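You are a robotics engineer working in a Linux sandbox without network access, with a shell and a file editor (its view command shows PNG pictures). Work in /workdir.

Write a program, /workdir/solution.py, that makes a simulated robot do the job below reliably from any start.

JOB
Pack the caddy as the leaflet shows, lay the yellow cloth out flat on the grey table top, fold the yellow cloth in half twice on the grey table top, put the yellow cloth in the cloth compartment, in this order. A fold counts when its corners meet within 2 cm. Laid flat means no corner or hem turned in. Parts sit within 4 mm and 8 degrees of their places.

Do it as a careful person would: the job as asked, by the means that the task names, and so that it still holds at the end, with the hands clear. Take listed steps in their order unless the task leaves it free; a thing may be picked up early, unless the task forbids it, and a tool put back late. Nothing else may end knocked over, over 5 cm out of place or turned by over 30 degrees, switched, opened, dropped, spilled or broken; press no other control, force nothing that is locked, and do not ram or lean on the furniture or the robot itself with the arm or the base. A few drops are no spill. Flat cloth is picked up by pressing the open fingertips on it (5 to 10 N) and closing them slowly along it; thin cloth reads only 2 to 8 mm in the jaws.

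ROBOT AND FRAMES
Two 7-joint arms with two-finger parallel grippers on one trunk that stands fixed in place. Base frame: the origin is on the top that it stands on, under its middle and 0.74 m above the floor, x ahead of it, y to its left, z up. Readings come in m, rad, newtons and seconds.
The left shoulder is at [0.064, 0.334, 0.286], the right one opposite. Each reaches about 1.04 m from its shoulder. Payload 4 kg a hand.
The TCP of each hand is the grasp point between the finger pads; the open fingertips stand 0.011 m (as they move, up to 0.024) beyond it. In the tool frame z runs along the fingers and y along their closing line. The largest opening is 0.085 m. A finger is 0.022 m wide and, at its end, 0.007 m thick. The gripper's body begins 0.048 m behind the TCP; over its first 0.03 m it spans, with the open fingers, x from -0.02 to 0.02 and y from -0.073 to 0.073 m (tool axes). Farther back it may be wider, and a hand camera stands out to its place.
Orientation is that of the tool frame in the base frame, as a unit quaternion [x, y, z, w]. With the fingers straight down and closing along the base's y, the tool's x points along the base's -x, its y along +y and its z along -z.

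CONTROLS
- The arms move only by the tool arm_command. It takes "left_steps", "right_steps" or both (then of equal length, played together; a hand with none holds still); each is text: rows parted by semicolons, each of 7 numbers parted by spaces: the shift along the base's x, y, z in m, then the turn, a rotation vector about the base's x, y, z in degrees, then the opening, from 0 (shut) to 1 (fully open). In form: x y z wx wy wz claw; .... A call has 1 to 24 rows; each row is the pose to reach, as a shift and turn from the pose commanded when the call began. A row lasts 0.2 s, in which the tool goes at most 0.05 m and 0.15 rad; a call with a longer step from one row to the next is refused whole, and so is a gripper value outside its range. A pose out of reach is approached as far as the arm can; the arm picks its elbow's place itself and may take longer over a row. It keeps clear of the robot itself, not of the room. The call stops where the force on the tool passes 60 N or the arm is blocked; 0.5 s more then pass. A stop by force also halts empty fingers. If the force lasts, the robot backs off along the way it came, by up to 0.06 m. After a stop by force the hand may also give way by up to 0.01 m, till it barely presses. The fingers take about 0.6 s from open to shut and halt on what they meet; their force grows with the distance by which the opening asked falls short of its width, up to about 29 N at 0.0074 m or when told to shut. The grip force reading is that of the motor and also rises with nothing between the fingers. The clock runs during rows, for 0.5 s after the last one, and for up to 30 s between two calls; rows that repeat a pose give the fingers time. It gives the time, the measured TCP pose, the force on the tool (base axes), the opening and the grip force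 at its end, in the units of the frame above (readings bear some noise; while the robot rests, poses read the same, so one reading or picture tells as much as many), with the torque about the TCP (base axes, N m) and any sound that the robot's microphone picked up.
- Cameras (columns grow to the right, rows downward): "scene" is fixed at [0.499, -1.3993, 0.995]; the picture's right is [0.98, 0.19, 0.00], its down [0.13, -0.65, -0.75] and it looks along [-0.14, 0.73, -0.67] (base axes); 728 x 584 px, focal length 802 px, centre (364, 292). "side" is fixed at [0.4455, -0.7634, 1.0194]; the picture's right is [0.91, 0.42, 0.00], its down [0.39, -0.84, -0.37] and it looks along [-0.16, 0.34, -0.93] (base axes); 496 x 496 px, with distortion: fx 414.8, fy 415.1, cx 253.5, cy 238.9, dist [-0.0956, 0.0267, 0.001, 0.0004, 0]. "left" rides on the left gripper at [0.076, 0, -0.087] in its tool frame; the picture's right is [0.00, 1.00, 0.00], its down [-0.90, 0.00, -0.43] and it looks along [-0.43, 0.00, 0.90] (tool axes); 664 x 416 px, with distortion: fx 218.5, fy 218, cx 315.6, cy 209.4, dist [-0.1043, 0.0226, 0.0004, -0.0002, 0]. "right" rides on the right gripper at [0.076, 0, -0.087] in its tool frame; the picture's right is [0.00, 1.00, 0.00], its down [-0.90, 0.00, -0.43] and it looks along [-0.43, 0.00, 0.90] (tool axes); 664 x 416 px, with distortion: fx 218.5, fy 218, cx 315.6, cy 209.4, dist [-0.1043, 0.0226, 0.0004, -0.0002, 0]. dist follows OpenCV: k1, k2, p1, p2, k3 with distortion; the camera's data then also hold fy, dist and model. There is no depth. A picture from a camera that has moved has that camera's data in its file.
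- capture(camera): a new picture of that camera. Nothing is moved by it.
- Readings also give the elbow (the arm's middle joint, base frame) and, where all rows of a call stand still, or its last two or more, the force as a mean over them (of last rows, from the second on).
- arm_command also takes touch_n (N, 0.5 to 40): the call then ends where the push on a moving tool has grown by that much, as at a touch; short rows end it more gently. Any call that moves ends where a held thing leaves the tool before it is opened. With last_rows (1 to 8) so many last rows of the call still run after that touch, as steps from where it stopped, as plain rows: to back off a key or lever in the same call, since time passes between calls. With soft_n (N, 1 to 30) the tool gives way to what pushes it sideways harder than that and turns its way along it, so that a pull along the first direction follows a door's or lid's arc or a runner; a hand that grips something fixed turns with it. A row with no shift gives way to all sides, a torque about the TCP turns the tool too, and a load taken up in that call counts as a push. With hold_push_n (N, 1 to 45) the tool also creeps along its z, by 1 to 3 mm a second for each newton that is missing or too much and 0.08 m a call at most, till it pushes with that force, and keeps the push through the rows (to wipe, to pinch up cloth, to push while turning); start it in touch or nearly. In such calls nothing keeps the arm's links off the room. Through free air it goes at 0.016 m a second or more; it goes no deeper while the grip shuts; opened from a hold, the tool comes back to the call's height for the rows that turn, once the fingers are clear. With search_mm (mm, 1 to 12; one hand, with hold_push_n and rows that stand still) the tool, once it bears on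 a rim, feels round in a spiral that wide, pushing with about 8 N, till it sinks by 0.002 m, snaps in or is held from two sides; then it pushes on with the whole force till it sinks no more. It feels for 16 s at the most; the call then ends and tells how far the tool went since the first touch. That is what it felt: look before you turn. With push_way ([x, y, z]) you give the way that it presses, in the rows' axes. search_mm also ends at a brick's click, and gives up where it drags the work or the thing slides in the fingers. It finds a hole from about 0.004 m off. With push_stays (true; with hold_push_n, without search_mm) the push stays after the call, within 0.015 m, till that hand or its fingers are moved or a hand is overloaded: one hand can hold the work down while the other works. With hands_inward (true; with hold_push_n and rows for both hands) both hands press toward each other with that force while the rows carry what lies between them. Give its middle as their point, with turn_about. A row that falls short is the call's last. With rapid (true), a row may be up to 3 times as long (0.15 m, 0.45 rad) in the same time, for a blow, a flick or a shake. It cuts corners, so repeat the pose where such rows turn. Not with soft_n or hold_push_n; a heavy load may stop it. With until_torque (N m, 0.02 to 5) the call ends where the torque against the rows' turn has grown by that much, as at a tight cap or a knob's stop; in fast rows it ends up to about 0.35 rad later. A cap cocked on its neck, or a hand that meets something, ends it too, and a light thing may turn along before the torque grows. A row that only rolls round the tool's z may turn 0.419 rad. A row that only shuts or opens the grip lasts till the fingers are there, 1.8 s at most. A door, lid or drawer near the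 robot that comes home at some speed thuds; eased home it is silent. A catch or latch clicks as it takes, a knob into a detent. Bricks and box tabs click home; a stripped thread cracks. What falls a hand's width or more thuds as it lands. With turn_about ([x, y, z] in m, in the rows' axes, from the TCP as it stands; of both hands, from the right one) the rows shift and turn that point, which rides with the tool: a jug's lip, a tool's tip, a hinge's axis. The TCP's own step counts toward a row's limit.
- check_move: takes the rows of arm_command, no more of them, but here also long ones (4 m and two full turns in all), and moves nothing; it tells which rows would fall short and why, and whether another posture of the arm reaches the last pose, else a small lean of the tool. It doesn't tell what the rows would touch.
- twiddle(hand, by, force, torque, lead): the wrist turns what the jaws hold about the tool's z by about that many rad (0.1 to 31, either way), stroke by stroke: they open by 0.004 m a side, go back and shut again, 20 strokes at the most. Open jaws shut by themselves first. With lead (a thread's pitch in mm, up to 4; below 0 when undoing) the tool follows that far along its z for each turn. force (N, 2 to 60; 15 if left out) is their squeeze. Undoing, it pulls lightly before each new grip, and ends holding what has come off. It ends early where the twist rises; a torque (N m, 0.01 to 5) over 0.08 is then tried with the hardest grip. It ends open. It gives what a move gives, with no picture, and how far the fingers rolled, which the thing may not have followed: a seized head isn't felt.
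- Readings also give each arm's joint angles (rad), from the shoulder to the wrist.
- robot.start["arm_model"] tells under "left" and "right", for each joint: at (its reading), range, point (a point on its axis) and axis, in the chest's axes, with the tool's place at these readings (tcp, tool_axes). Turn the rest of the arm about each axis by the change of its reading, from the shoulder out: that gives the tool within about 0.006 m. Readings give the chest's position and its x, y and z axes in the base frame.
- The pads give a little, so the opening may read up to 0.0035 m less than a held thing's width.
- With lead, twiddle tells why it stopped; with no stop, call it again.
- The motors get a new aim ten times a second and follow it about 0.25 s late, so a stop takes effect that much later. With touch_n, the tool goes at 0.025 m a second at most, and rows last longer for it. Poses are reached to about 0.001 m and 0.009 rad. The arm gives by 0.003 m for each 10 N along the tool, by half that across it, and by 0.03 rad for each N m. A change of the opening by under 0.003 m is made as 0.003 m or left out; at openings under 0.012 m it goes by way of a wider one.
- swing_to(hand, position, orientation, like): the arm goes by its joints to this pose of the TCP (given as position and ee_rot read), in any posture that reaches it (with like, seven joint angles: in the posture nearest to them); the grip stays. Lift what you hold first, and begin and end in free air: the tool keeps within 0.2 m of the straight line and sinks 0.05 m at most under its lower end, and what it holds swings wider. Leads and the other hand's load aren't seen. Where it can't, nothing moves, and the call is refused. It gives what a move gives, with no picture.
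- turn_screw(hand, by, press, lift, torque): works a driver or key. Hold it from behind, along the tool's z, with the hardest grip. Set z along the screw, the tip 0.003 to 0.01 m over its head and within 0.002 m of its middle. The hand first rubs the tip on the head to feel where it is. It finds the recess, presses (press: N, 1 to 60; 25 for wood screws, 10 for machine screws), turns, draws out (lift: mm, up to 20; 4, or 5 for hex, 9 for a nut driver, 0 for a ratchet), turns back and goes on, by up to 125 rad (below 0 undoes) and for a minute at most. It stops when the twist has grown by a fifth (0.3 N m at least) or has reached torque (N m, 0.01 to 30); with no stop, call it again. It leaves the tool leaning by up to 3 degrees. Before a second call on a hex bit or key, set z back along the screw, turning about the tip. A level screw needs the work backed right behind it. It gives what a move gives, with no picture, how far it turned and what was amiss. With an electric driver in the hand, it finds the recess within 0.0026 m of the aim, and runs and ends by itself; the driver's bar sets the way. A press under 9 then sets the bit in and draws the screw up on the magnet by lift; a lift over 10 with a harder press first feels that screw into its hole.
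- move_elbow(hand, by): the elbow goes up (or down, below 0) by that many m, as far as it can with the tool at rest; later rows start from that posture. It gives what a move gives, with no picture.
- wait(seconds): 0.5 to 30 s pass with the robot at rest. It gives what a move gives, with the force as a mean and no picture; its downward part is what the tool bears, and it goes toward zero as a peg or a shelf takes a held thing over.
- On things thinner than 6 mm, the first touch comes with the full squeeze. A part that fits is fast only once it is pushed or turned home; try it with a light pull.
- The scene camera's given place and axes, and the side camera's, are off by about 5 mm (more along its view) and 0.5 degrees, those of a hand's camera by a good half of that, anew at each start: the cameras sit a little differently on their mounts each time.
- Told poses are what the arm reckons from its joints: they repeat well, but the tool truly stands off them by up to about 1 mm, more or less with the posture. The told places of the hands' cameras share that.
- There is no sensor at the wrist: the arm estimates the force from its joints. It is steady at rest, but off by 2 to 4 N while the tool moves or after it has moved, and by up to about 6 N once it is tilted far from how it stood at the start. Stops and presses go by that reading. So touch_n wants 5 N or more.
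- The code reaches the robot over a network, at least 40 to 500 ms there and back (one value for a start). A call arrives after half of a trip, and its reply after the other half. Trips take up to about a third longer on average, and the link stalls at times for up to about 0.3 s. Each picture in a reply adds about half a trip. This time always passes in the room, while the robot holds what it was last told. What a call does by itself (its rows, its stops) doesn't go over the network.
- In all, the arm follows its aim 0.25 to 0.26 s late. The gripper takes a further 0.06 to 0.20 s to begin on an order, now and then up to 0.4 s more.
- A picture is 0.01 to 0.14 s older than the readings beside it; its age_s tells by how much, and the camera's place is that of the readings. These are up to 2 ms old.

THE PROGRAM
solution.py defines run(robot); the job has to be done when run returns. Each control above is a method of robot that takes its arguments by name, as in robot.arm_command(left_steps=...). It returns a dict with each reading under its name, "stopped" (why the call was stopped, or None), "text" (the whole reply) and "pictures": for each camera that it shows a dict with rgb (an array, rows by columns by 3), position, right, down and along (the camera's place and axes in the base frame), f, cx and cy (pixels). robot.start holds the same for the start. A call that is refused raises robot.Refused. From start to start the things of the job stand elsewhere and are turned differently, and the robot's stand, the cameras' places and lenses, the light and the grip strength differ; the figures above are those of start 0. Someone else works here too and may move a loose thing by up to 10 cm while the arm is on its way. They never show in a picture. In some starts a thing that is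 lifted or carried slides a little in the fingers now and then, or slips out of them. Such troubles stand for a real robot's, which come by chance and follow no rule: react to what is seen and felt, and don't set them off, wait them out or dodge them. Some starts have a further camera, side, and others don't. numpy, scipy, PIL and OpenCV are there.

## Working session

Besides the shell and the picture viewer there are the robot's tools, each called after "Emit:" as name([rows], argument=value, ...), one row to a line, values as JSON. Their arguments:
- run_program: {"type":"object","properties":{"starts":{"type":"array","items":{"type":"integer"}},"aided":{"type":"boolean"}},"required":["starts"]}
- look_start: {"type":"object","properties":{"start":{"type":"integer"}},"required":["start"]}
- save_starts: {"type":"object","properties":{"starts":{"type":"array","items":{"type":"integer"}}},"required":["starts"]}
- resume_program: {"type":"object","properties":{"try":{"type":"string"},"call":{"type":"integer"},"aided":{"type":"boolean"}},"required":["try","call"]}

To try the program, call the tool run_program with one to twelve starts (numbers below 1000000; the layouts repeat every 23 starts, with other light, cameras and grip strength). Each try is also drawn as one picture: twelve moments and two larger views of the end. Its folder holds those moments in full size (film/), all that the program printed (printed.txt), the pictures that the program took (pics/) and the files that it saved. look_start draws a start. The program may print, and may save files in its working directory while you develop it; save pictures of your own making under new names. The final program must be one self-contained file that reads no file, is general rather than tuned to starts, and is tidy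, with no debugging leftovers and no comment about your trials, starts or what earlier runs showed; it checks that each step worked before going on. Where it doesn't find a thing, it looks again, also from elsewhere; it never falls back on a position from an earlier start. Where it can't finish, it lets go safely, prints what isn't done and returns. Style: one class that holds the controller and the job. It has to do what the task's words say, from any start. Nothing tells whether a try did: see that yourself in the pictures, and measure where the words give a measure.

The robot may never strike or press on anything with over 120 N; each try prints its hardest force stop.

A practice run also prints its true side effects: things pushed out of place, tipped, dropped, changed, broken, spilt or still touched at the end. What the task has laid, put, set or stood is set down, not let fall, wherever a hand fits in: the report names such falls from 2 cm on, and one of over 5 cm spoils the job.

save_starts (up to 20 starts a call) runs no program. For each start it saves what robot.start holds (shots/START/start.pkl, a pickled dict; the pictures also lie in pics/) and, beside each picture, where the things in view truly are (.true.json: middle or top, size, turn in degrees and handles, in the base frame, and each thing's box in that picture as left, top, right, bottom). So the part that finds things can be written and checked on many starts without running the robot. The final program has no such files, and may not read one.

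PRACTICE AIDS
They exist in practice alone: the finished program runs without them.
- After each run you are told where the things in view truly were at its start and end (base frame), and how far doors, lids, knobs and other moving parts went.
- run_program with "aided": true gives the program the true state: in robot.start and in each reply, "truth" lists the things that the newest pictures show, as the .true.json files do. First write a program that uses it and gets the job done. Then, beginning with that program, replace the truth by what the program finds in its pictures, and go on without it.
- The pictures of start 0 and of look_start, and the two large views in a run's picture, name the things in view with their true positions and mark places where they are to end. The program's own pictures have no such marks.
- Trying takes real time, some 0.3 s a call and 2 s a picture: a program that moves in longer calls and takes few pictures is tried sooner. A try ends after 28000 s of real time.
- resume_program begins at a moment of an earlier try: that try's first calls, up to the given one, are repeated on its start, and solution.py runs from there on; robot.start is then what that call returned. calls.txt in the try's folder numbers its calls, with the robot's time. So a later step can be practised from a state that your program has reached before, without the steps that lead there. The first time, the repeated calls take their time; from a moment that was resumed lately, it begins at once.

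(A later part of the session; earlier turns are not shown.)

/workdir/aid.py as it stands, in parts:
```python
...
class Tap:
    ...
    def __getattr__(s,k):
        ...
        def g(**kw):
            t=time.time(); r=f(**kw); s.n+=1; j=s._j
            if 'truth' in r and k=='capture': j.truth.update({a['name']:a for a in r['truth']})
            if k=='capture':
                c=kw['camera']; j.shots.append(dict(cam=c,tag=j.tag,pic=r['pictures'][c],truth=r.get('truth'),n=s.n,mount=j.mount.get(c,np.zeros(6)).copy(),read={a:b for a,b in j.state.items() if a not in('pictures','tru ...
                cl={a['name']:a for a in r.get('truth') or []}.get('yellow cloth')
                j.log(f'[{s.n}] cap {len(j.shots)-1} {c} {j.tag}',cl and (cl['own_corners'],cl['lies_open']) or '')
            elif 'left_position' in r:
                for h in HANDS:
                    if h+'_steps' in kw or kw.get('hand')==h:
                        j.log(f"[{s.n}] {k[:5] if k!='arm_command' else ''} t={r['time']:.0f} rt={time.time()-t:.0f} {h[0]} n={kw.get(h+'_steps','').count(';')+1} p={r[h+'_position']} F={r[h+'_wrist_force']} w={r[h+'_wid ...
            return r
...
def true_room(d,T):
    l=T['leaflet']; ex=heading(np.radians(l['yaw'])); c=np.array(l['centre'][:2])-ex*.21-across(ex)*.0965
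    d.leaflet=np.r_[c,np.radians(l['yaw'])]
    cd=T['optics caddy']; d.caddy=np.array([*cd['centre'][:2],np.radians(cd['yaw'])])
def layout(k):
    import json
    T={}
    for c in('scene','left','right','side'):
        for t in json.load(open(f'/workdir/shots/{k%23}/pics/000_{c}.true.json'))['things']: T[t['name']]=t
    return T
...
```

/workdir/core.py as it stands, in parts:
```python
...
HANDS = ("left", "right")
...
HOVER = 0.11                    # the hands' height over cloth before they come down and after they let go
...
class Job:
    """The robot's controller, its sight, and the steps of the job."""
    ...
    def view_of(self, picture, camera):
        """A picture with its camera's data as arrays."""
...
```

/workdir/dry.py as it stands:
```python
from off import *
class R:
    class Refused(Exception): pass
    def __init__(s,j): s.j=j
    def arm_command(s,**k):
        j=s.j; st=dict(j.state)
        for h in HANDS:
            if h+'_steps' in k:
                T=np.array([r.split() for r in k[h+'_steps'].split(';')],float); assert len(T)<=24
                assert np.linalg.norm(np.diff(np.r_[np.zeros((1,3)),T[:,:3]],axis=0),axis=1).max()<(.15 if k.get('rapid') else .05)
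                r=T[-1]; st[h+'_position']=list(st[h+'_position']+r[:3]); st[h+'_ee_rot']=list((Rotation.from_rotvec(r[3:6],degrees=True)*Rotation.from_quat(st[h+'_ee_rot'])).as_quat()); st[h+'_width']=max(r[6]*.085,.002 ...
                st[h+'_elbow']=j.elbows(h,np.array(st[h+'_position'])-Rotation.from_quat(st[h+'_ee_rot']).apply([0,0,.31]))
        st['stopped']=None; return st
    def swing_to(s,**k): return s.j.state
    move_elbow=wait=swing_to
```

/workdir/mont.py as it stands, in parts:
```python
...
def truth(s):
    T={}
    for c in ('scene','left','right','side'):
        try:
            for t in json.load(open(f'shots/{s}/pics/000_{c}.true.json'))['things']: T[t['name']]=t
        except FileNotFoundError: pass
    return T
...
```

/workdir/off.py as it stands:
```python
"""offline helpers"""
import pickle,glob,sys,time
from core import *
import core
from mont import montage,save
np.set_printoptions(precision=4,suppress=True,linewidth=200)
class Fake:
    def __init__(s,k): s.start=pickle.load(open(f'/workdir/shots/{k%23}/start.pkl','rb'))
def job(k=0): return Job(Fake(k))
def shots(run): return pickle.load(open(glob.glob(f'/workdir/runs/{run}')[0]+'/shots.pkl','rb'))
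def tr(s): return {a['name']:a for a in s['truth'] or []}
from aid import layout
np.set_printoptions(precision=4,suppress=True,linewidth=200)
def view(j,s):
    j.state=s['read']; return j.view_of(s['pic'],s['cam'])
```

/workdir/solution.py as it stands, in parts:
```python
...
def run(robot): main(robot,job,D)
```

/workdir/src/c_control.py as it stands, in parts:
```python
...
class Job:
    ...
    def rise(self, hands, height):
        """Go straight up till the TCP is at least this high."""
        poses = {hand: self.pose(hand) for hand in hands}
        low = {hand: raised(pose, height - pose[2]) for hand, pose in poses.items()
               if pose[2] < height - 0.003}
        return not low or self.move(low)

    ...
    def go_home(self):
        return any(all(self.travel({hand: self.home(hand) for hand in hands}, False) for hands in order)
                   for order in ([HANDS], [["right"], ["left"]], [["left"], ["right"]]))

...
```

Emit:
run_program(starts=[13,14,15,16,17,18,19,20,21,22], aided=true)

```text
start 13: the program ran to its end; ended at 34 s after 18 calls; force stops 0; side effects: none; picture: runs/036_start13/film.png
truly, at the start (base frame, m): optics caddy middle [0.505, -0.438, 0.014], turned -50.0 degrees; air blower middle [0.58, -0.691, 0.049], turned 110.0 degrees; lens cleaner bottle middle [0.262, -0.354, 0.044], turned 55.0 degrees; swab tube middle [0.517, -0.723, 0.04], turned -164.0 degrees; lens brush middle [0.392, -0.668, 0.037], turned -77.0 degrees; magnifying loupe middle [0.156, -0.416, 0.022], turned -71.0 degrees; blue cover glass pot middle [0.325, -0.488, 0.018], turned 129.0 degrees; orange cover glass pot middle [0.405, -0.595, 0.018], turned -96.0 degrees; yellow cloth middle [0.14, -0.243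, 0.016], its own corners [[0.083, -0.2, 0.001], [0.145, -0.255, 0.002], [0.269, -0.294, 0.001], [0.124, -0.297, 0.001]], 21% lying open; grey table top top [0.354, -0.212, 0.0], turned -45.0 degrees; cloth compartment top [0.466, -0.391, 0.006], turned -50.0 degrees; leaflet middle [0.653, -0.217, 0.133], turned -47.0 degrees
truly, at the end (base frame, m): optics caddy middle [0.505, -0.438, 0.014], turned -50.0 degrees; air blower middle [0.58, -0.691, 0.049], turned 110.0 degrees; lens cleaner bottle middle [0.262, -0.354, 0.044], turned 55.0 degrees; swab tube middle [0.517, -0.723, 0.04], turned -164.0 degrees; lens brush middle [0.392, -0.668, 0.037], turned -77.0 degrees; magnifying loupe middle [0.156, -0.416, 0.022], turned -71.0 degrees; blue cover glass pot middle [0.325, -0.488, 0.018], turned 129.0 degrees; orange cover glass pot middle [0.405, -0.595, 0.018], turned -96.0 degrees; yellow cloth middle [0.14, -0.243, 0.016], its own corners [[0.083, -0.2, 0.001], [0.145, -0.255, 0.002], [0.269, -0.294, 0.001], [0.124, -0.297, 0.001]], 21% lying open; grey table top top [0.354, -0.212, 0.0], turned -45.0 degrees; cloth compartment top [0.466, -0.391, 0.006], turned -50.0 degrees
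S0 a0.21 Traceback (most recent call last):
  File "/workdir/aid.py", line 40, in main
    try: job(d)
         ~~~^^^
  File "solution.py", line 15, in job
    d.FLIP=(1,-1)[my_start()%2]; d.SHAKE=rng.integers(2); d.DRAGS=((0,),(.02,.04,.06))[rng.integers(3)>0]
                                                                  ~~~~~~~~~~~~~~~~~~~~^^^^^^^^^^^^^^^^^^^
TypeError: tuple indices must be integers or slices, not numpy.bool

start 14: the program ran to its end; ended at 43 s after 20 calls; force stops 0; side effects: none; picture: runs/036_start14/film.png
truly, at the start (base frame, m): optics caddy middle [0.485, -0.4, 0.014], turned -44.0 degrees; air blower middle [0.571, -0.626, 0.049], turned -153.0 degrees; lens cleaner bottle middle [0.343, -0.595, 0.044], turned -175.0 degrees; swab tube middle [0.519, -0.694, 0.04], turned 105.0 degrees; lens brush middle [0.416, -0.567, 0.037], turned -106.0 degrees; magnifying loupe middle [0.265, -0.398, 0.022], turned 43.0 degrees; blue cover glass pot middle [0.552, -0.766, 0.018], turned 135.0 degrees; orange cover glass pot middle [0.322, -0.508, 0.018], turned -165.0 degrees; yellow cloth middle [0.192, -0.175, 0.017], its own corners [[0.122, -0.129, 0.001], [0.193, -0.181, 0.001], [0.316, -0.208, 0.001], [0.193, -0.228, 0.001]], 21% lying open; grey table top top [0.354, -0.212, 0.0], turned -45.0 degrees; cloth compartment top [0.44, -0.357, 0.006], turned -44.0 degrees; leaflet middle [0.558, -0.142, 0.133], turned -40.0 degrees
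truly, at the end (base frame, m): optics caddy middle [0.485, -0.4, 0.014], turned -44.0 degrees; air blower middle [0.571, -0.626, 0.049], turned -153.0 degrees; lens cleaner bottle middle [0.343, -0.595, 0.044], turned -175.0 degrees; swab tube middle [0.519, -0.694, 0.04], turned 105.0 degrees; lens brush middle [0.416, -0.567, 0.037], turned -106.0 degrees; magnifying loupe middle [0.265, -0.398, 0.022], turned 43.0 degrees; blue cover glass pot middle [0.552, -0.766, 0.018], turned 135.0 degrees; orange cover glass pot middle [0.322, -0.508, 0.018], turned -165.0 degrees; yellow cloth middle [0.192, -0.175, 0.017], its own corners [[0.122, -0.129, 0.001], [0.193, -0.181, 0.001], [0.316, -0.208, 0.001], [0.193, -0.228, 0.001]], 21% lying open; grey table top top [0.354, -0.212, 0.0], turned -45.0 degrees; cloth compartment top [0.44, -0.357, 0.006], turned -44.0 degrees; leaflet middle [0.558, -0.142, 0.133], turned -40.0 degrees
S0 a0.20 Traceback (most recent call last):
  File "/workdir/aid.py", line 40, in main
    try: job(d)
         ~~~^^^
  File "solution.py", line 15, in job
    d.FLIP=(1,-1)[my_start()%2]; d.SHAKE=rng.integers(2); d.DRAGS=((0,),(.02,.04,.06))[rng.integers(3)>0]
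                                                                  ~~~~~~~~~~~~~~~~~~~~^^^^^^^^^^^^^^^^^^^
TypeError: tuple indices must be integers or slices, not numpy.bool

start 15: the program ran to its end; ended at 48 s after 22 calls; force stops 0; side effects: none; picture: runs/036_start15/film.png
truly, at the start (base frame, m): optics caddy middle [0.517, -0.444, 0.014], turned -45.0 degrees; air blower middle [0.416, -0.566, 0.049], turned 168.0 degrees; lens cleaner bottle middle [0.306, -0.334, 0.044], turned 116.0 degrees; swab tube middle [0.61, -0.705, 0.04], turned -43.0 degrees; lens brush middle [0.169, -0.359, 0.037], turned -110.0 degrees; magnifying loupe middle [0.304, -0.582, 0.022], turned -10.0 degrees; blue cover glass pot middle [0.326, -0.469, 0.018], turned 83.0 degrees; orange cover glass pot middle [0.466, -0.688, 0.018], turned 113.0 degrees; yellow cloth middle [0.19, -0.188, 0.021], its own corners [[0.112, -0.167, 0.001], [0.188, -0.192, 0.001], [0.319, -0.215, 0.001], [0.167, -0.176, 0.052]], 18% lying open; grey table top top [0.354, -0.212, 0.0], turned -45.0 degrees; cloth compartment top [0.474, -0.4, 0.006], turned -45.0 degrees; leaflet middle [0.59, -0.16, 0.133], turned -52.0 degrees
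truly, at the end (base frame, m): optics caddy middle [0.517, -0.444, 0.014], turned -45.0 degrees; air blower middle [0.416, -0.566, 0.049], turned 168.0 degrees; lens cleaner bottle middle [0.306, -0.334, 0.044], turned 116.0 degrees; swab tube middle [0.61, -0.705, 0.04], turned -43.0 degrees; lens brush middle [0.169, -0.359, 0.037], turned -110.0 degrees; magnifying loupe middle [0.304, -0.582, 0.022], turned -10.0 degrees; blue cover glass pot middle [0.326, -0.469, 0.018], turned 83.0 degrees; orange cover glass pot middle [0.466, -0.688, 0.018], turned 113.0 degrees; yellow cloth middle [0.19, -0.188, 0.021], its own corners [[0.112, -0.167, 0.001], [0.188, -0.192, 0.001], [0.319, -0.215, 0.001], [0.167, -0.176, 0.052]], 18% lying open; grey table top top [0.354, -0.212, 0.0], turned -45.0 degrees; cloth compartment top [0.474, -0.4, 0.006], turned -45.0 degrees
S0 a0.18 Traceback (most recent call last):
  File "/workdir/aid.py", line 40, in main
    try: job(d)
         ~~~^^^
  File "solution.py", line 15, in job
    d.FLIP=(1,-1)[my_start()%2]; d.SHAKE=rng.integers(2); d.DRAGS=((0,),(.02,.04,.06))[rng.integers(3)>0]
                                                                  ~~~~~~~~~~~~~~~~~~~~^^^^^^^^^^^^^^^^^^^
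TypeError: tuple indices must be integers or slices, not numpy.bool

start 16: the program ran to its end; ended at 42 s after 19 calls; force stops 0; side effects: none; picture: runs/036_start16/film.png
truly, at the start (base frame, m): optics caddy middle [0.473, -0.422, 0.014], turned -40.0 degrees; air blower middle [0.556, -0.707, 0.049], turned -114.0 degrees; lens cleaner bottle middle [0.323, -0.546, 0.044], turned -150.0 degrees; swab tube middle [0.326, -0.626, 0.04], turned -104.0 degrees; lens brush middle [0.303, -0.306, 0.037], turned -50.0 degrees; magnifying loupe middle [0.297, -0.483, 0.022], turned -22.0 degrees; blue cover glass pot middle [0.187, -0.437, 0.018], turned 162.0 degrees; orange cover glass pot middle [0.424, -0.64, 0.018], turned 62.0 degrees; yellow cloth middle [0.126, -0.145, 0.02], its own corners [[0.044, -0.106, 0.001], [0.129, -0.143, 0.001], [0.257, -0.172, 0.001], [0.095, -0.225, 0.001]], 23% lying open; grey table top top [0.354, -0.212, 0.0], turned -45.0 degrees; cloth compartment top [0.425, -0.382, 0.006], turned -40.0 degrees; leaflet middle [0.638, -0.209, 0.133], turned -44.0 degrees
truly, at the end (base frame, m): optics caddy middle [0.473, -0.422, 0.014], turned -40.0 degrees; air blower middle [0.556, -0.707, 0.049], turned -114.0 degrees; lens cleaner bottle middle [0.323, -0.546, 0.044], turned -150.0 degrees; swab tube middle [0.326, -0.626, 0.04], turned -104.0 degrees; lens brush middle [0.303, -0.306, 0.037], turned -50.0 degrees; magnifying loupe middle [0.297, -0.483, 0.022], turned -22.0 degrees; blue cover glass pot middle [0.187, -0.437, 0.018], turned 162.0 degrees; orange cover glass pot middle [0.424, -0.64, 0.018], turned 62.0 degrees; yellow cloth middle [0.126, -0.145, 0.02], its own corners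 [[0.044, -0.106, 0.001], [0.129, -0.143, 0.001], [0.257, -0.172, 0.001], [0.095, -0.225, 0.001]], 23% lying open; grey table top top [0.354, -0.212, 0.0], turned -45.0 degrees; cloth compartment top [0.425, -0.382, 0.006], turned -40.0 degrees
S0 a0.24 Traceback (most recent call last):
  File "/workdir/aid.py", line 40, in main
    try: job(d)
         ~~~^^^
  File "solution.py", line 15, in job
    d.FLIP=(1,-1)[my_start()%2]; d.SHAKE=rng.integers(2); d.DRAGS=((0,),(.02,.04,.06))[rng.integers(3)>0]
                                                                  ~~~~~~~~~~~~~~~~~~~~^^^^^^^^^^^^^^^^^^^
TypeError: tuple indices must be integers or slices, not numpy.bool

start 17: the program ran to its end; ended at 39 s after 19 calls; force stops 0; side effects: none; picture: runs/036_start17/film.png
truly, at the start (base frame, m): optics caddy middle [0.545, -0.496, 0.014], turned 137.0 degrees; air blower middle [0.521, -0.694, 0.049], turned 102.0 degrees; lens cleaner bottle middle [0.247, -0.345, 0.044], turned -49.0 degrees; swab tube middle [0.13, -0.422, 0.04], turned 17.0 degrees; lens brush middle [0.308, -0.537, 0.037], turned 128.0 degrees; magnifying loupe middle [0.375, -0.282, 0.022], turned 116.0 degrees; blue cover glass pot middle [0.258, -0.431, 0.018], turned -108.0 degrees; orange cover glass pot middle [0.432, -0.642, 0.018], turned -20.0 degrees; yellow cloth middle [0.131, -0.12, 0.021], its own corners [[0.035, -0.149, 0.001], [0.096, -0.113, 0.001], [0.261, -0.09, 0.001], [0.154, -0.15, 0.018]], 19% lying open; grey table top top [0.318, -0.177, 0.0], turned -45.0 degrees; cloth compartment top [0.59, -0.538, 0.006], turned 137.0 degrees; leaflet middle [0.585, -0.176, 0.133], turned -55.0 degrees
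truly, at the end (base frame, m): optics caddy middle [0.545, -0.496, 0.014], turned 137.0 degrees; air blower middle [0.521, -0.694, 0.049], turned 102.0 degrees; lens cleaner bottle middle [0.247, -0.345, 0.044], turned -49.0 degrees; swab tube middle [0.13, -0.422, 0.04], turned 17.0 degrees; lens brush middle [0.308, -0.537, 0.037], turned 128.0 degrees; magnifying loupe middle [0.375, -0.282, 0.022], turned 116.0 degrees; blue cover glass pot middle [0.258, -0.431, 0.018], turned -108.0 degrees; orange cover glass pot middle [0.432, -0.642, 0.018], turned -20.0 degrees; yellow cloth middle [0.131, -0.12, 0.021], its own corners [[0.035, -0.149, 0.001], [0.096, -0.113, 0.001], [0.261, -0.09, 0.001], [0.154, -0.15, 0.018]], 19% lying open; grey table top top [0.318, -0.177, 0.0], turned -45.0 degrees; cloth compartment top [0.59, -0.538, 0.006], turned 137.0 degrees
S0 a0.19 Traceback (most recent call last):
  File "/workdir/aid.py", line 40, in main
    try: job(d)
         ~~~^^^
  File "solution.py", line 15, in job
    d.FLIP=(1,-1)[my_start()%2]; d.SHAKE=rng.integers(2); d.DRAGS=((0,),(.02,.04,.06))[rng.integers(3)>0]
                                                                  ~~~~~~~~~~~~~~~~~~~~^^^^^^^^^^^^^^^^^^^
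TypeError: tuple indices must be integers or slices, not numpy.bool

start 18: the program ran to its end; ended at 42 s after 18 calls; force stops 0; side effects: none; picture: runs/036_start18/film.png
truly, at the start (base frame, m): optics caddy middle [0.475, -0.41, 0.014], turned -45.0 degrees; air blower middle [0.241, -0.459, 0.049], turned 56.0 degrees; lens cleaner bottle middle [0.324, -0.511, 0.044], turned -21.0 degrees; swab tube middle [0.64, -0.636, 0.04], turned 81.0 degrees; lens brush middle [0.479, -0.721, 0.037], turned 159.0 degrees; magnifying loupe middle [0.313, -0.595, 0.022], turned -94.0 degrees; blue cover glass pot middle [0.413, -0.57, 0.018], turned 85.0 degrees; orange cover glass pot middle [0.544, -0.747, 0.018], turned 138.0 degrees; yellow cloth middle [0.185, -0.227, 0.017], its own corners [[0.1, -0.208, 0.001], [0.162, -0.25, 0.001], [0.322, -0.246, 0.001], [0.185, -0.284, 0.001]], 21% lying open; grey table top top [0.354, -0.212, 0.0], turned -45.0 degrees; cloth compartment top [0.431, -0.366, 0.006], turned -45.0 degrees; leaflet middle [0.593, -0.142, 0.133], turned -49.0 degrees
truly, at the end (base frame, m): optics caddy middle [0.475, -0.41, 0.014], turned -45.0 degrees; air blower middle [0.241, -0.459, 0.049], turned 56.0 degrees; lens cleaner bottle middle [0.324, -0.511, 0.044], turned -21.0 degrees; swab tube middle [0.64, -0.636, 0.04], turned 81.0 degrees; lens brush middle [0.479, -0.721, 0.037], turned 159.0 degrees; magnifying loupe middle [0.313, -0.595, 0.022], turned -94.0 degrees; blue cover glass pot middle [0.413, -0.57, 0.018], turned 85.0 degrees; orange cover glass pot middle [0.544, -0.747, 0.018], turned 138.0 degrees; yellow cloth middle [0.185, -0.227, 0.017], its own corners [[0.1, -0.208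, 0.001], [0.162, -0.25, 0.001], [0.322, -0.246, 0.001], [0.185, -0.284, 0.001]], 21% lying open; grey table top top [0.354, -0.212, 0.0], turned -45.0 degrees; cloth compartment top [0.431, -0.366, 0.006], turned -45.0 degrees
S0 a0.21 Traceback (most recent call last):
  File "/workdir/aid.py", line 40, in main
    try: job(d)
         ~~~^^^
  File "solution.py", line 15, in job
    d.FLIP=(1,-1)[my_start()%2]; d.SHAKE=rng.integers(2); d.DRAGS=((0,),(.02,.04,.06))[rng.integers(3)>0]
                                                                  ~~~~~~~~~~~~~~~~~~~~^^^^^^^^^^^^^^^^^^^
TypeError: tuple indices must be integers or slices, not numpy.bool

start 19: the program ran to its end; ended at 46 s after 19 calls; force stops 0; side effects: none; picture: runs/036_start19/film.png
truly, at the start (base frame, m): optics caddy middle [0.508, -0.435, 0.014], turned 135.0 degrees; air blower middle [0.619, -0.712, 0.049], turned -50.0 degrees; lens cleaner bottle middle [0.326, -0.475, 0.044], turned 166.0 degrees; swab tube middle [0.395, -0.641, 0.04], turned -159.0 degrees; lens brush middle [0.51, -0.76, 0.037], turned -161.0 degrees; magnifying loupe middle [0.241, -0.362, 0.022], turned -89.0 degrees; blue cover glass pot middle [0.358, -0.543, 0.018], turned 175.0 degrees; orange cover glass pot middle [0.224, -0.466, 0.018], turned 56.0 degrees; yellow cloth middle [0.108, -0.178, 0.018], its own corners [[0.027, -0.143, 0.001], [0.1, -0.183, 0.001], [0.237, -0.195, 0.001], [0.096, -0.242, 0.001]], 22% lying open; grey table top top [0.354, -0.212, 0.0], turned -45.0 degrees; cloth compartment top [0.552, -0.478, 0.006], turned 135.0 degrees; leaflet middle [0.623, -0.173, 0.133], turned -40.0 degrees
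truly, at the end (base frame, m): optics caddy middle [0.508, -0.435, 0.014], turned 135.0 degrees; air blower middle [0.619, -0.712, 0.049], turned -50.0 degrees; lens cleaner bottle middle [0.326, -0.475, 0.044], turned 166.0 degrees; swab tube middle [0.395, -0.641, 0.04], turned -159.0 degrees; lens brush middle [0.51, -0.76, 0.037], turned -161.0 degrees; magnifying loupe middle [0.241, -0.362, 0.022], turned -89.0 degrees; blue cover glass pot middle [0.358, -0.543, 0.018], turned 175.0 degrees; orange cover glass pot middle [0.224, -0.466, 0.018], turned 56.0 degrees; yellow cloth middle [0.108, -0.178, 0.018], its own corners [[0.027, -0.143, 0.001], [0.1, -0.183, 0.001], [0.237, -0.195, 0.001], [0.096, -0.242, 0.001]], 22% lying open; grey table top top [0.354, -0.212, 0.0], turned -45.0 degrees; cloth compartment top [0.552, -0.478, 0.006], turned 135.0 degrees
S0 a0.22 Traceback (most recent call last):
  File "/workdir/aid.py", line 40, in main
    try: job(d)
         ~~~^^^
  File "solution.py", line 15, in job
    d.FLIP=(1,-1)[my_start()%2]; d.SHAKE=rng.integers(2); d.DRAGS=((0,),(.02,.04,.06))[rng.integers(3)>0]
                                                                  ~~~~~~~~~~~~~~~~~~~~^^^^^^^^^^^^^^^^^^^
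TypeError: tuple indices must be integers or slices, not numpy.bool

start 20: the program ran to its end; ended at 43 s after 18 calls; force stops 0; side effects: none; picture: runs/036_start20/film.png
truly, at the start (base frame, m): optics caddy middle [0.524, -0.461, 0.014], turned -42.0 degrees; air blower middle [0.427, -0.61, 0.049], turned -36.0 degrees; lens cleaner bottle middle [0.203, -0.363, 0.044], turned 55.0 degrees; swab tube middle [0.489, -0.645, 0.04], turned -47.0 degrees; lens brush middle [0.382, -0.686, 0.037], turned -134.0 degrees; magnifying loupe middle [0.275, -0.532, 0.022], turned -59.0 degrees; blue cover glass pot middle [0.342, -0.326, 0.018], turned -162.0 degrees; orange cover glass pot middle [0.517, -0.712, 0.018], turned -148.0 degrees; yellow cloth middle [0.136, -0.133, 0.015], its own corners [[0.052, -0.116, 0.001], [0.128, -0.157, 0.001], [0.271, -0.132, 0.001], [0.133, -0.204, 0.001]], 24% lying open; grey table top top [0.354, -0.212, 0.0], turned -45.0 degrees; cloth compartment top [0.478, -0.419, 0.006], turned -42.0 degrees; leaflet middle [0.659, -0.206, 0.133], turned -45.0 degrees
truly, at the end (base frame, m): optics caddy middle [0.524, -0.461, 0.014], turned -42.0 degrees; air blower middle [0.427, -0.61, 0.049], turned -36.0 degrees; lens cleaner bottle middle [0.203, -0.363, 0.044], turned 55.0 degrees; swab tube middle [0.489, -0.645, 0.04], turned -47.0 degrees; lens brush middle [0.382, -0.686, 0.037], turned -134.0 degrees; magnifying loupe middle [0.275, -0.532, 0.022], turned -59.0 degrees; blue cover glass pot middle [0.342, -0.326, 0.018], turned -162.0 degrees; orange cover glass pot middle [0.517, -0.712, 0.018], turned -148.0 degrees; yellow cloth middle [0.136, -0.133, 0.015], its own corners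 [[0.052, -0.116, 0.001], [0.128, -0.157, 0.001], [0.271, -0.132, 0.001], [0.133, -0.204, 0.001]], 24% lying open; grey table top top [0.354, -0.212, 0.0], turned -45.0 degrees; cloth compartment top [0.478, -0.419, 0.006], turned -42.0 degrees
S0 a0.24 Traceback (most recent call last):
  File "/workdir/aid.py", line 40, in main
    try: job(d)
         ~~~^^^
  File "solution.py", line 15, in job
    d.FLIP=(1,-1)[my_start()%2]; d.SHAKE=rng.integers(2); d.DRAGS=((0,),(.02,.04,.06))[rng.integers(3)>0]
                                                                  ~~~~~~~~~~~~~~~~~~~~^^^^^^^^^^^^^^^^^^^
TypeError: tuple indices must be integers or slices, not numpy.bool

start 21: the program ran to its end; ended at 40 s after 19 calls; force stops 0; side effects: none; picture: runs/036_start21/film.png
truly, at the start (base frame, m): optics caddy middle [0.461, -0.388, 0.014], turned -41.0 degrees; air blower middle [0.326, -0.512, 0.049], turned 56.0 degrees; lens cleaner bottle middle [0.365, -0.588, 0.044], turned -81.0 degrees; swab tube middle [0.429, -0.685, 0.04], turned -166.0 degrees; lens brush middle [0.544, -0.581, 0.037], turned 54.0 degrees; magnifying loupe middle [0.123, -0.389, 0.022], turned -26.0 degrees; blue cover glass pot middle [0.262, -0.472, 0.018], turned -24.0 degrees; orange cover glass pot middle [0.208, -0.372, 0.018], turned -21.0 degrees; yellow cloth middle [0.12, -0.198, 0.017], its own corners [[0.031, -0.179, 0.001], [0.105, -0.221, 0.001], [0.258, -0.199, 0.001], [0.097, -0.261, 0.003]], 22% lying open; grey table top top [0.354, -0.212, 0.0], turned -45.0 degrees; cloth compartment top [0.414, -0.348, 0.006], turned -41.0 degrees; leaflet middle [0.667, -0.247, 0.133], turned -43.0 degrees
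truly, at the end (base frame, m): optics caddy middle [0.461, -0.388, 0.014], turned -41.0 degrees; air blower middle [0.326, -0.512, 0.049], turned 56.0 degrees; lens cleaner bottle middle [0.365, -0.588, 0.044], turned -81.0 degrees; swab tube middle [0.429, -0.685, 0.04], turned -166.0 degrees; lens brush middle [0.544, -0.581, 0.037], turned 54.0 degrees; magnifying loupe middle [0.123, -0.389, 0.022], turned -26.0 degrees; blue cover glass pot middle [0.262, -0.472, 0.018], turned -24.0 degrees; orange cover glass pot middle [0.208, -0.372, 0.018], turned -21.0 degrees; yellow cloth middle [0.12, -0.198, 0.017], its own corners [[0.031, -0.179, 0.001], [0.105, -0.221, 0.001], [0.258, -0.199, 0.001], [0.097, -0.261, 0.003]], 22% lying open; grey table top top [0.354, -0.212, 0.0], turned -45.0 degrees; cloth compartment top [0.414, -0.348, 0.006], turned -41.0 degrees
S0 a0.22 Traceback (most recent call last):
  File "/workdir/aid.py", line 40, in main
    try: job(d)
         ~~~^^^
  File "solution.py", line 15, in job
    d.FLIP=(1,-1)[my_start()%2]; d.SHAKE=rng.integers(2); d.DRAGS=((0,),(.02,.04,.06))[rng.integers(3)>0]
                                                                  ~~~~~~~~~~~~~~~~~~~~^^^^^^^^^^^^^^^^^^^
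TypeError: tuple indices must be integers or slices, not numpy.bool

start 22: the program ran to its end; ended at 31 s after 17 calls; force stops 0; side effects: none; picture: runs/036_start22/film.png
truly, at the start (base frame, m): optics caddy middle [0.485, -0.423, 0.014], turned -50.0 degrees; air blower middle [0.462, -0.747, 0.049], turned -54.0 degrees; lens cleaner bottle middle [0.213, -0.484, 0.044], turned -137.0 degrees; swab tube middle [0.421, -0.59, 0.04], turned 118.0 degrees; lens brush middle [0.419, -0.663, 0.037], turned 25.0 degrees; magnifying loupe middle [0.377, -0.549, 0.022], turned 76.0 degrees; blue cover glass pot middle [0.279, -0.55, 0.018], turned 154.0 degrees; orange cover glass pot middle [0.588, -0.658, 0.018], turned 29.0 degrees; yellow cloth middle [0.165, -0.224, 0.019], its own corners [[0.093, -0.184, 0.001], [0.147, -0.245, 0.001], [0.288, -0.268, 0.001], [0.171, -0.265, 0.01]], 19% lying open; grey table top top [0.354, -0.212, 0.0], turned -45.0 degrees; cloth compartment top [0.445, -0.375, 0.006], turned -50.0 degrees; leaflet middle [0.565, -0.102, 0.133], turned -45.0 degrees
truly, at the end (base frame, m): optics caddy middle [0.485, -0.423, 0.014], turned -50.0 degrees; air blower middle [0.462, -0.747, 0.049], turned -54.0 degrees; lens cleaner bottle middle [0.213, -0.484, 0.044], turned -137.0 degrees; swab tube middle [0.421, -0.59, 0.04], turned 118.0 degrees; lens brush middle [0.419, -0.663, 0.037], turned 25.0 degrees; magnifying loupe middle [0.377, -0.549, 0.022], turned 76.0 degrees; blue cover glass pot middle [0.279, -0.55, 0.018], turned 154.0 degrees; orange cover glass pot middle [0.588, -0.658, 0.018], turned 29.0 degrees; yellow cloth middle [0.165, -0.224, 0.019], its own corners [[0.093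, -0.184, 0.001], [0.147, -0.245, 0.001], [0.288, -0.268, 0.001], [0.171, -0.265, 0.01]], 19% lying open; grey table top top [0.354, -0.212, 0.0], turned -45.0 degrees; cloth compartment top [0.445, -0.375, 0.006], turned -50.0 degrees
S0 a0.19 Traceback (most recent call last):
  File "/workdir/aid.py", line 40, in main
    try: job(d)
         ~~~^^^
  File "solution.py", line 15, in job
    d.FLIP=(1,-1)[my_start()%2]; d.SHAKE=rng.integers(2); d.DRAGS=((0,),(.02,.04,.06))[rng.integers(3)>0]
                                                                  ~~~~~~~~~~~~~~~~~~~~^^^^^^^^^^^^^^^^^^^
TypeError: tuple indices must be integers or slices, not numpy.bool
```

```bash
cd /workdir && sed -i 's/\[rng.integers(3)>0\]/[int(rng.integers(3)>0)]/' solution.py && cat > dryrun.py <<'EOF'
"""dry run of solution.py: kinematic robot, stored cloth pictures. usage: dryrun.py start run/start:index ..."""
import os,sys,copy
from ca import *
import dry,aid,solution
from aid import true_room
st=int(sys.argv[1]); ST=[]
for a in sys.argv[2:]:
    r,ix=a.split(':'); S=shots(r.replace('/','_start')); ST+=[S[int(i)] for i in ix.split(',')]
class Rob(dry.R):
    start=Fake(st).start
    def capture(s,camera): return {'pictures':{camera:ST[0]['pic']},'truth':ST[0]['truth']}
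    def arm_command(s,**k):
        r=dry.R.arm_command(s,**k); r.pop('truth',None); return r
rob=Rob(None); it=itertools.cycle(ST)
def survey(d): true_room(d,layout(st)); rob.j=d; d.cloth=np.array([[.15,-.18]]); d.rise(HANDS,.36); d.go_home()
def see(d,*a,**k):
    s=next(it); keep=d.state; d.state=s['read']; d.mount['right']=s['mount']; v=d.view_of(s['pic'],'right'); d.state=keep
    d.rise(HANDS,HOVER); d.go_home(); d.truth.update(tr(s)); d.shots.append(dict(s)); d.cloth=s['outline']; return s['outline'],v
core.Job.survey=survey; core.Job.see_cloth=see; core.Job.pack_part=lambda *a,**k:True; core.Job.pack=lambda *a,**k:True
os.makedirs(f'/tmp/dry_start{st}',exist_ok=True); os.chdir(f'/tmp/dry_start{st}'); solution.run(rob)
EOF
python3 dryrun.py 1 035/1:6,7,8,9 035/10:7,9,10,11,13
```

```text
S0 a0.21 #0[02] s37 f0 d6 | S1 a0.39 #0[12] s37 f0 d6 shake | S2 a0.84 #0[12] s37 f0 d0 | S3 a0.89 #0[21] s37 f180 d6 shake | S4 a0.38 #0[0] s0 f-90 d0 flip | S5 a0.46 #0[23] s37 f180 d6 shake | S6 a0.47 #0[10] s37 f180 d4 | S7 a0.46 #0[1] s0 f-90 d0 flip | S8 a0.47 
```

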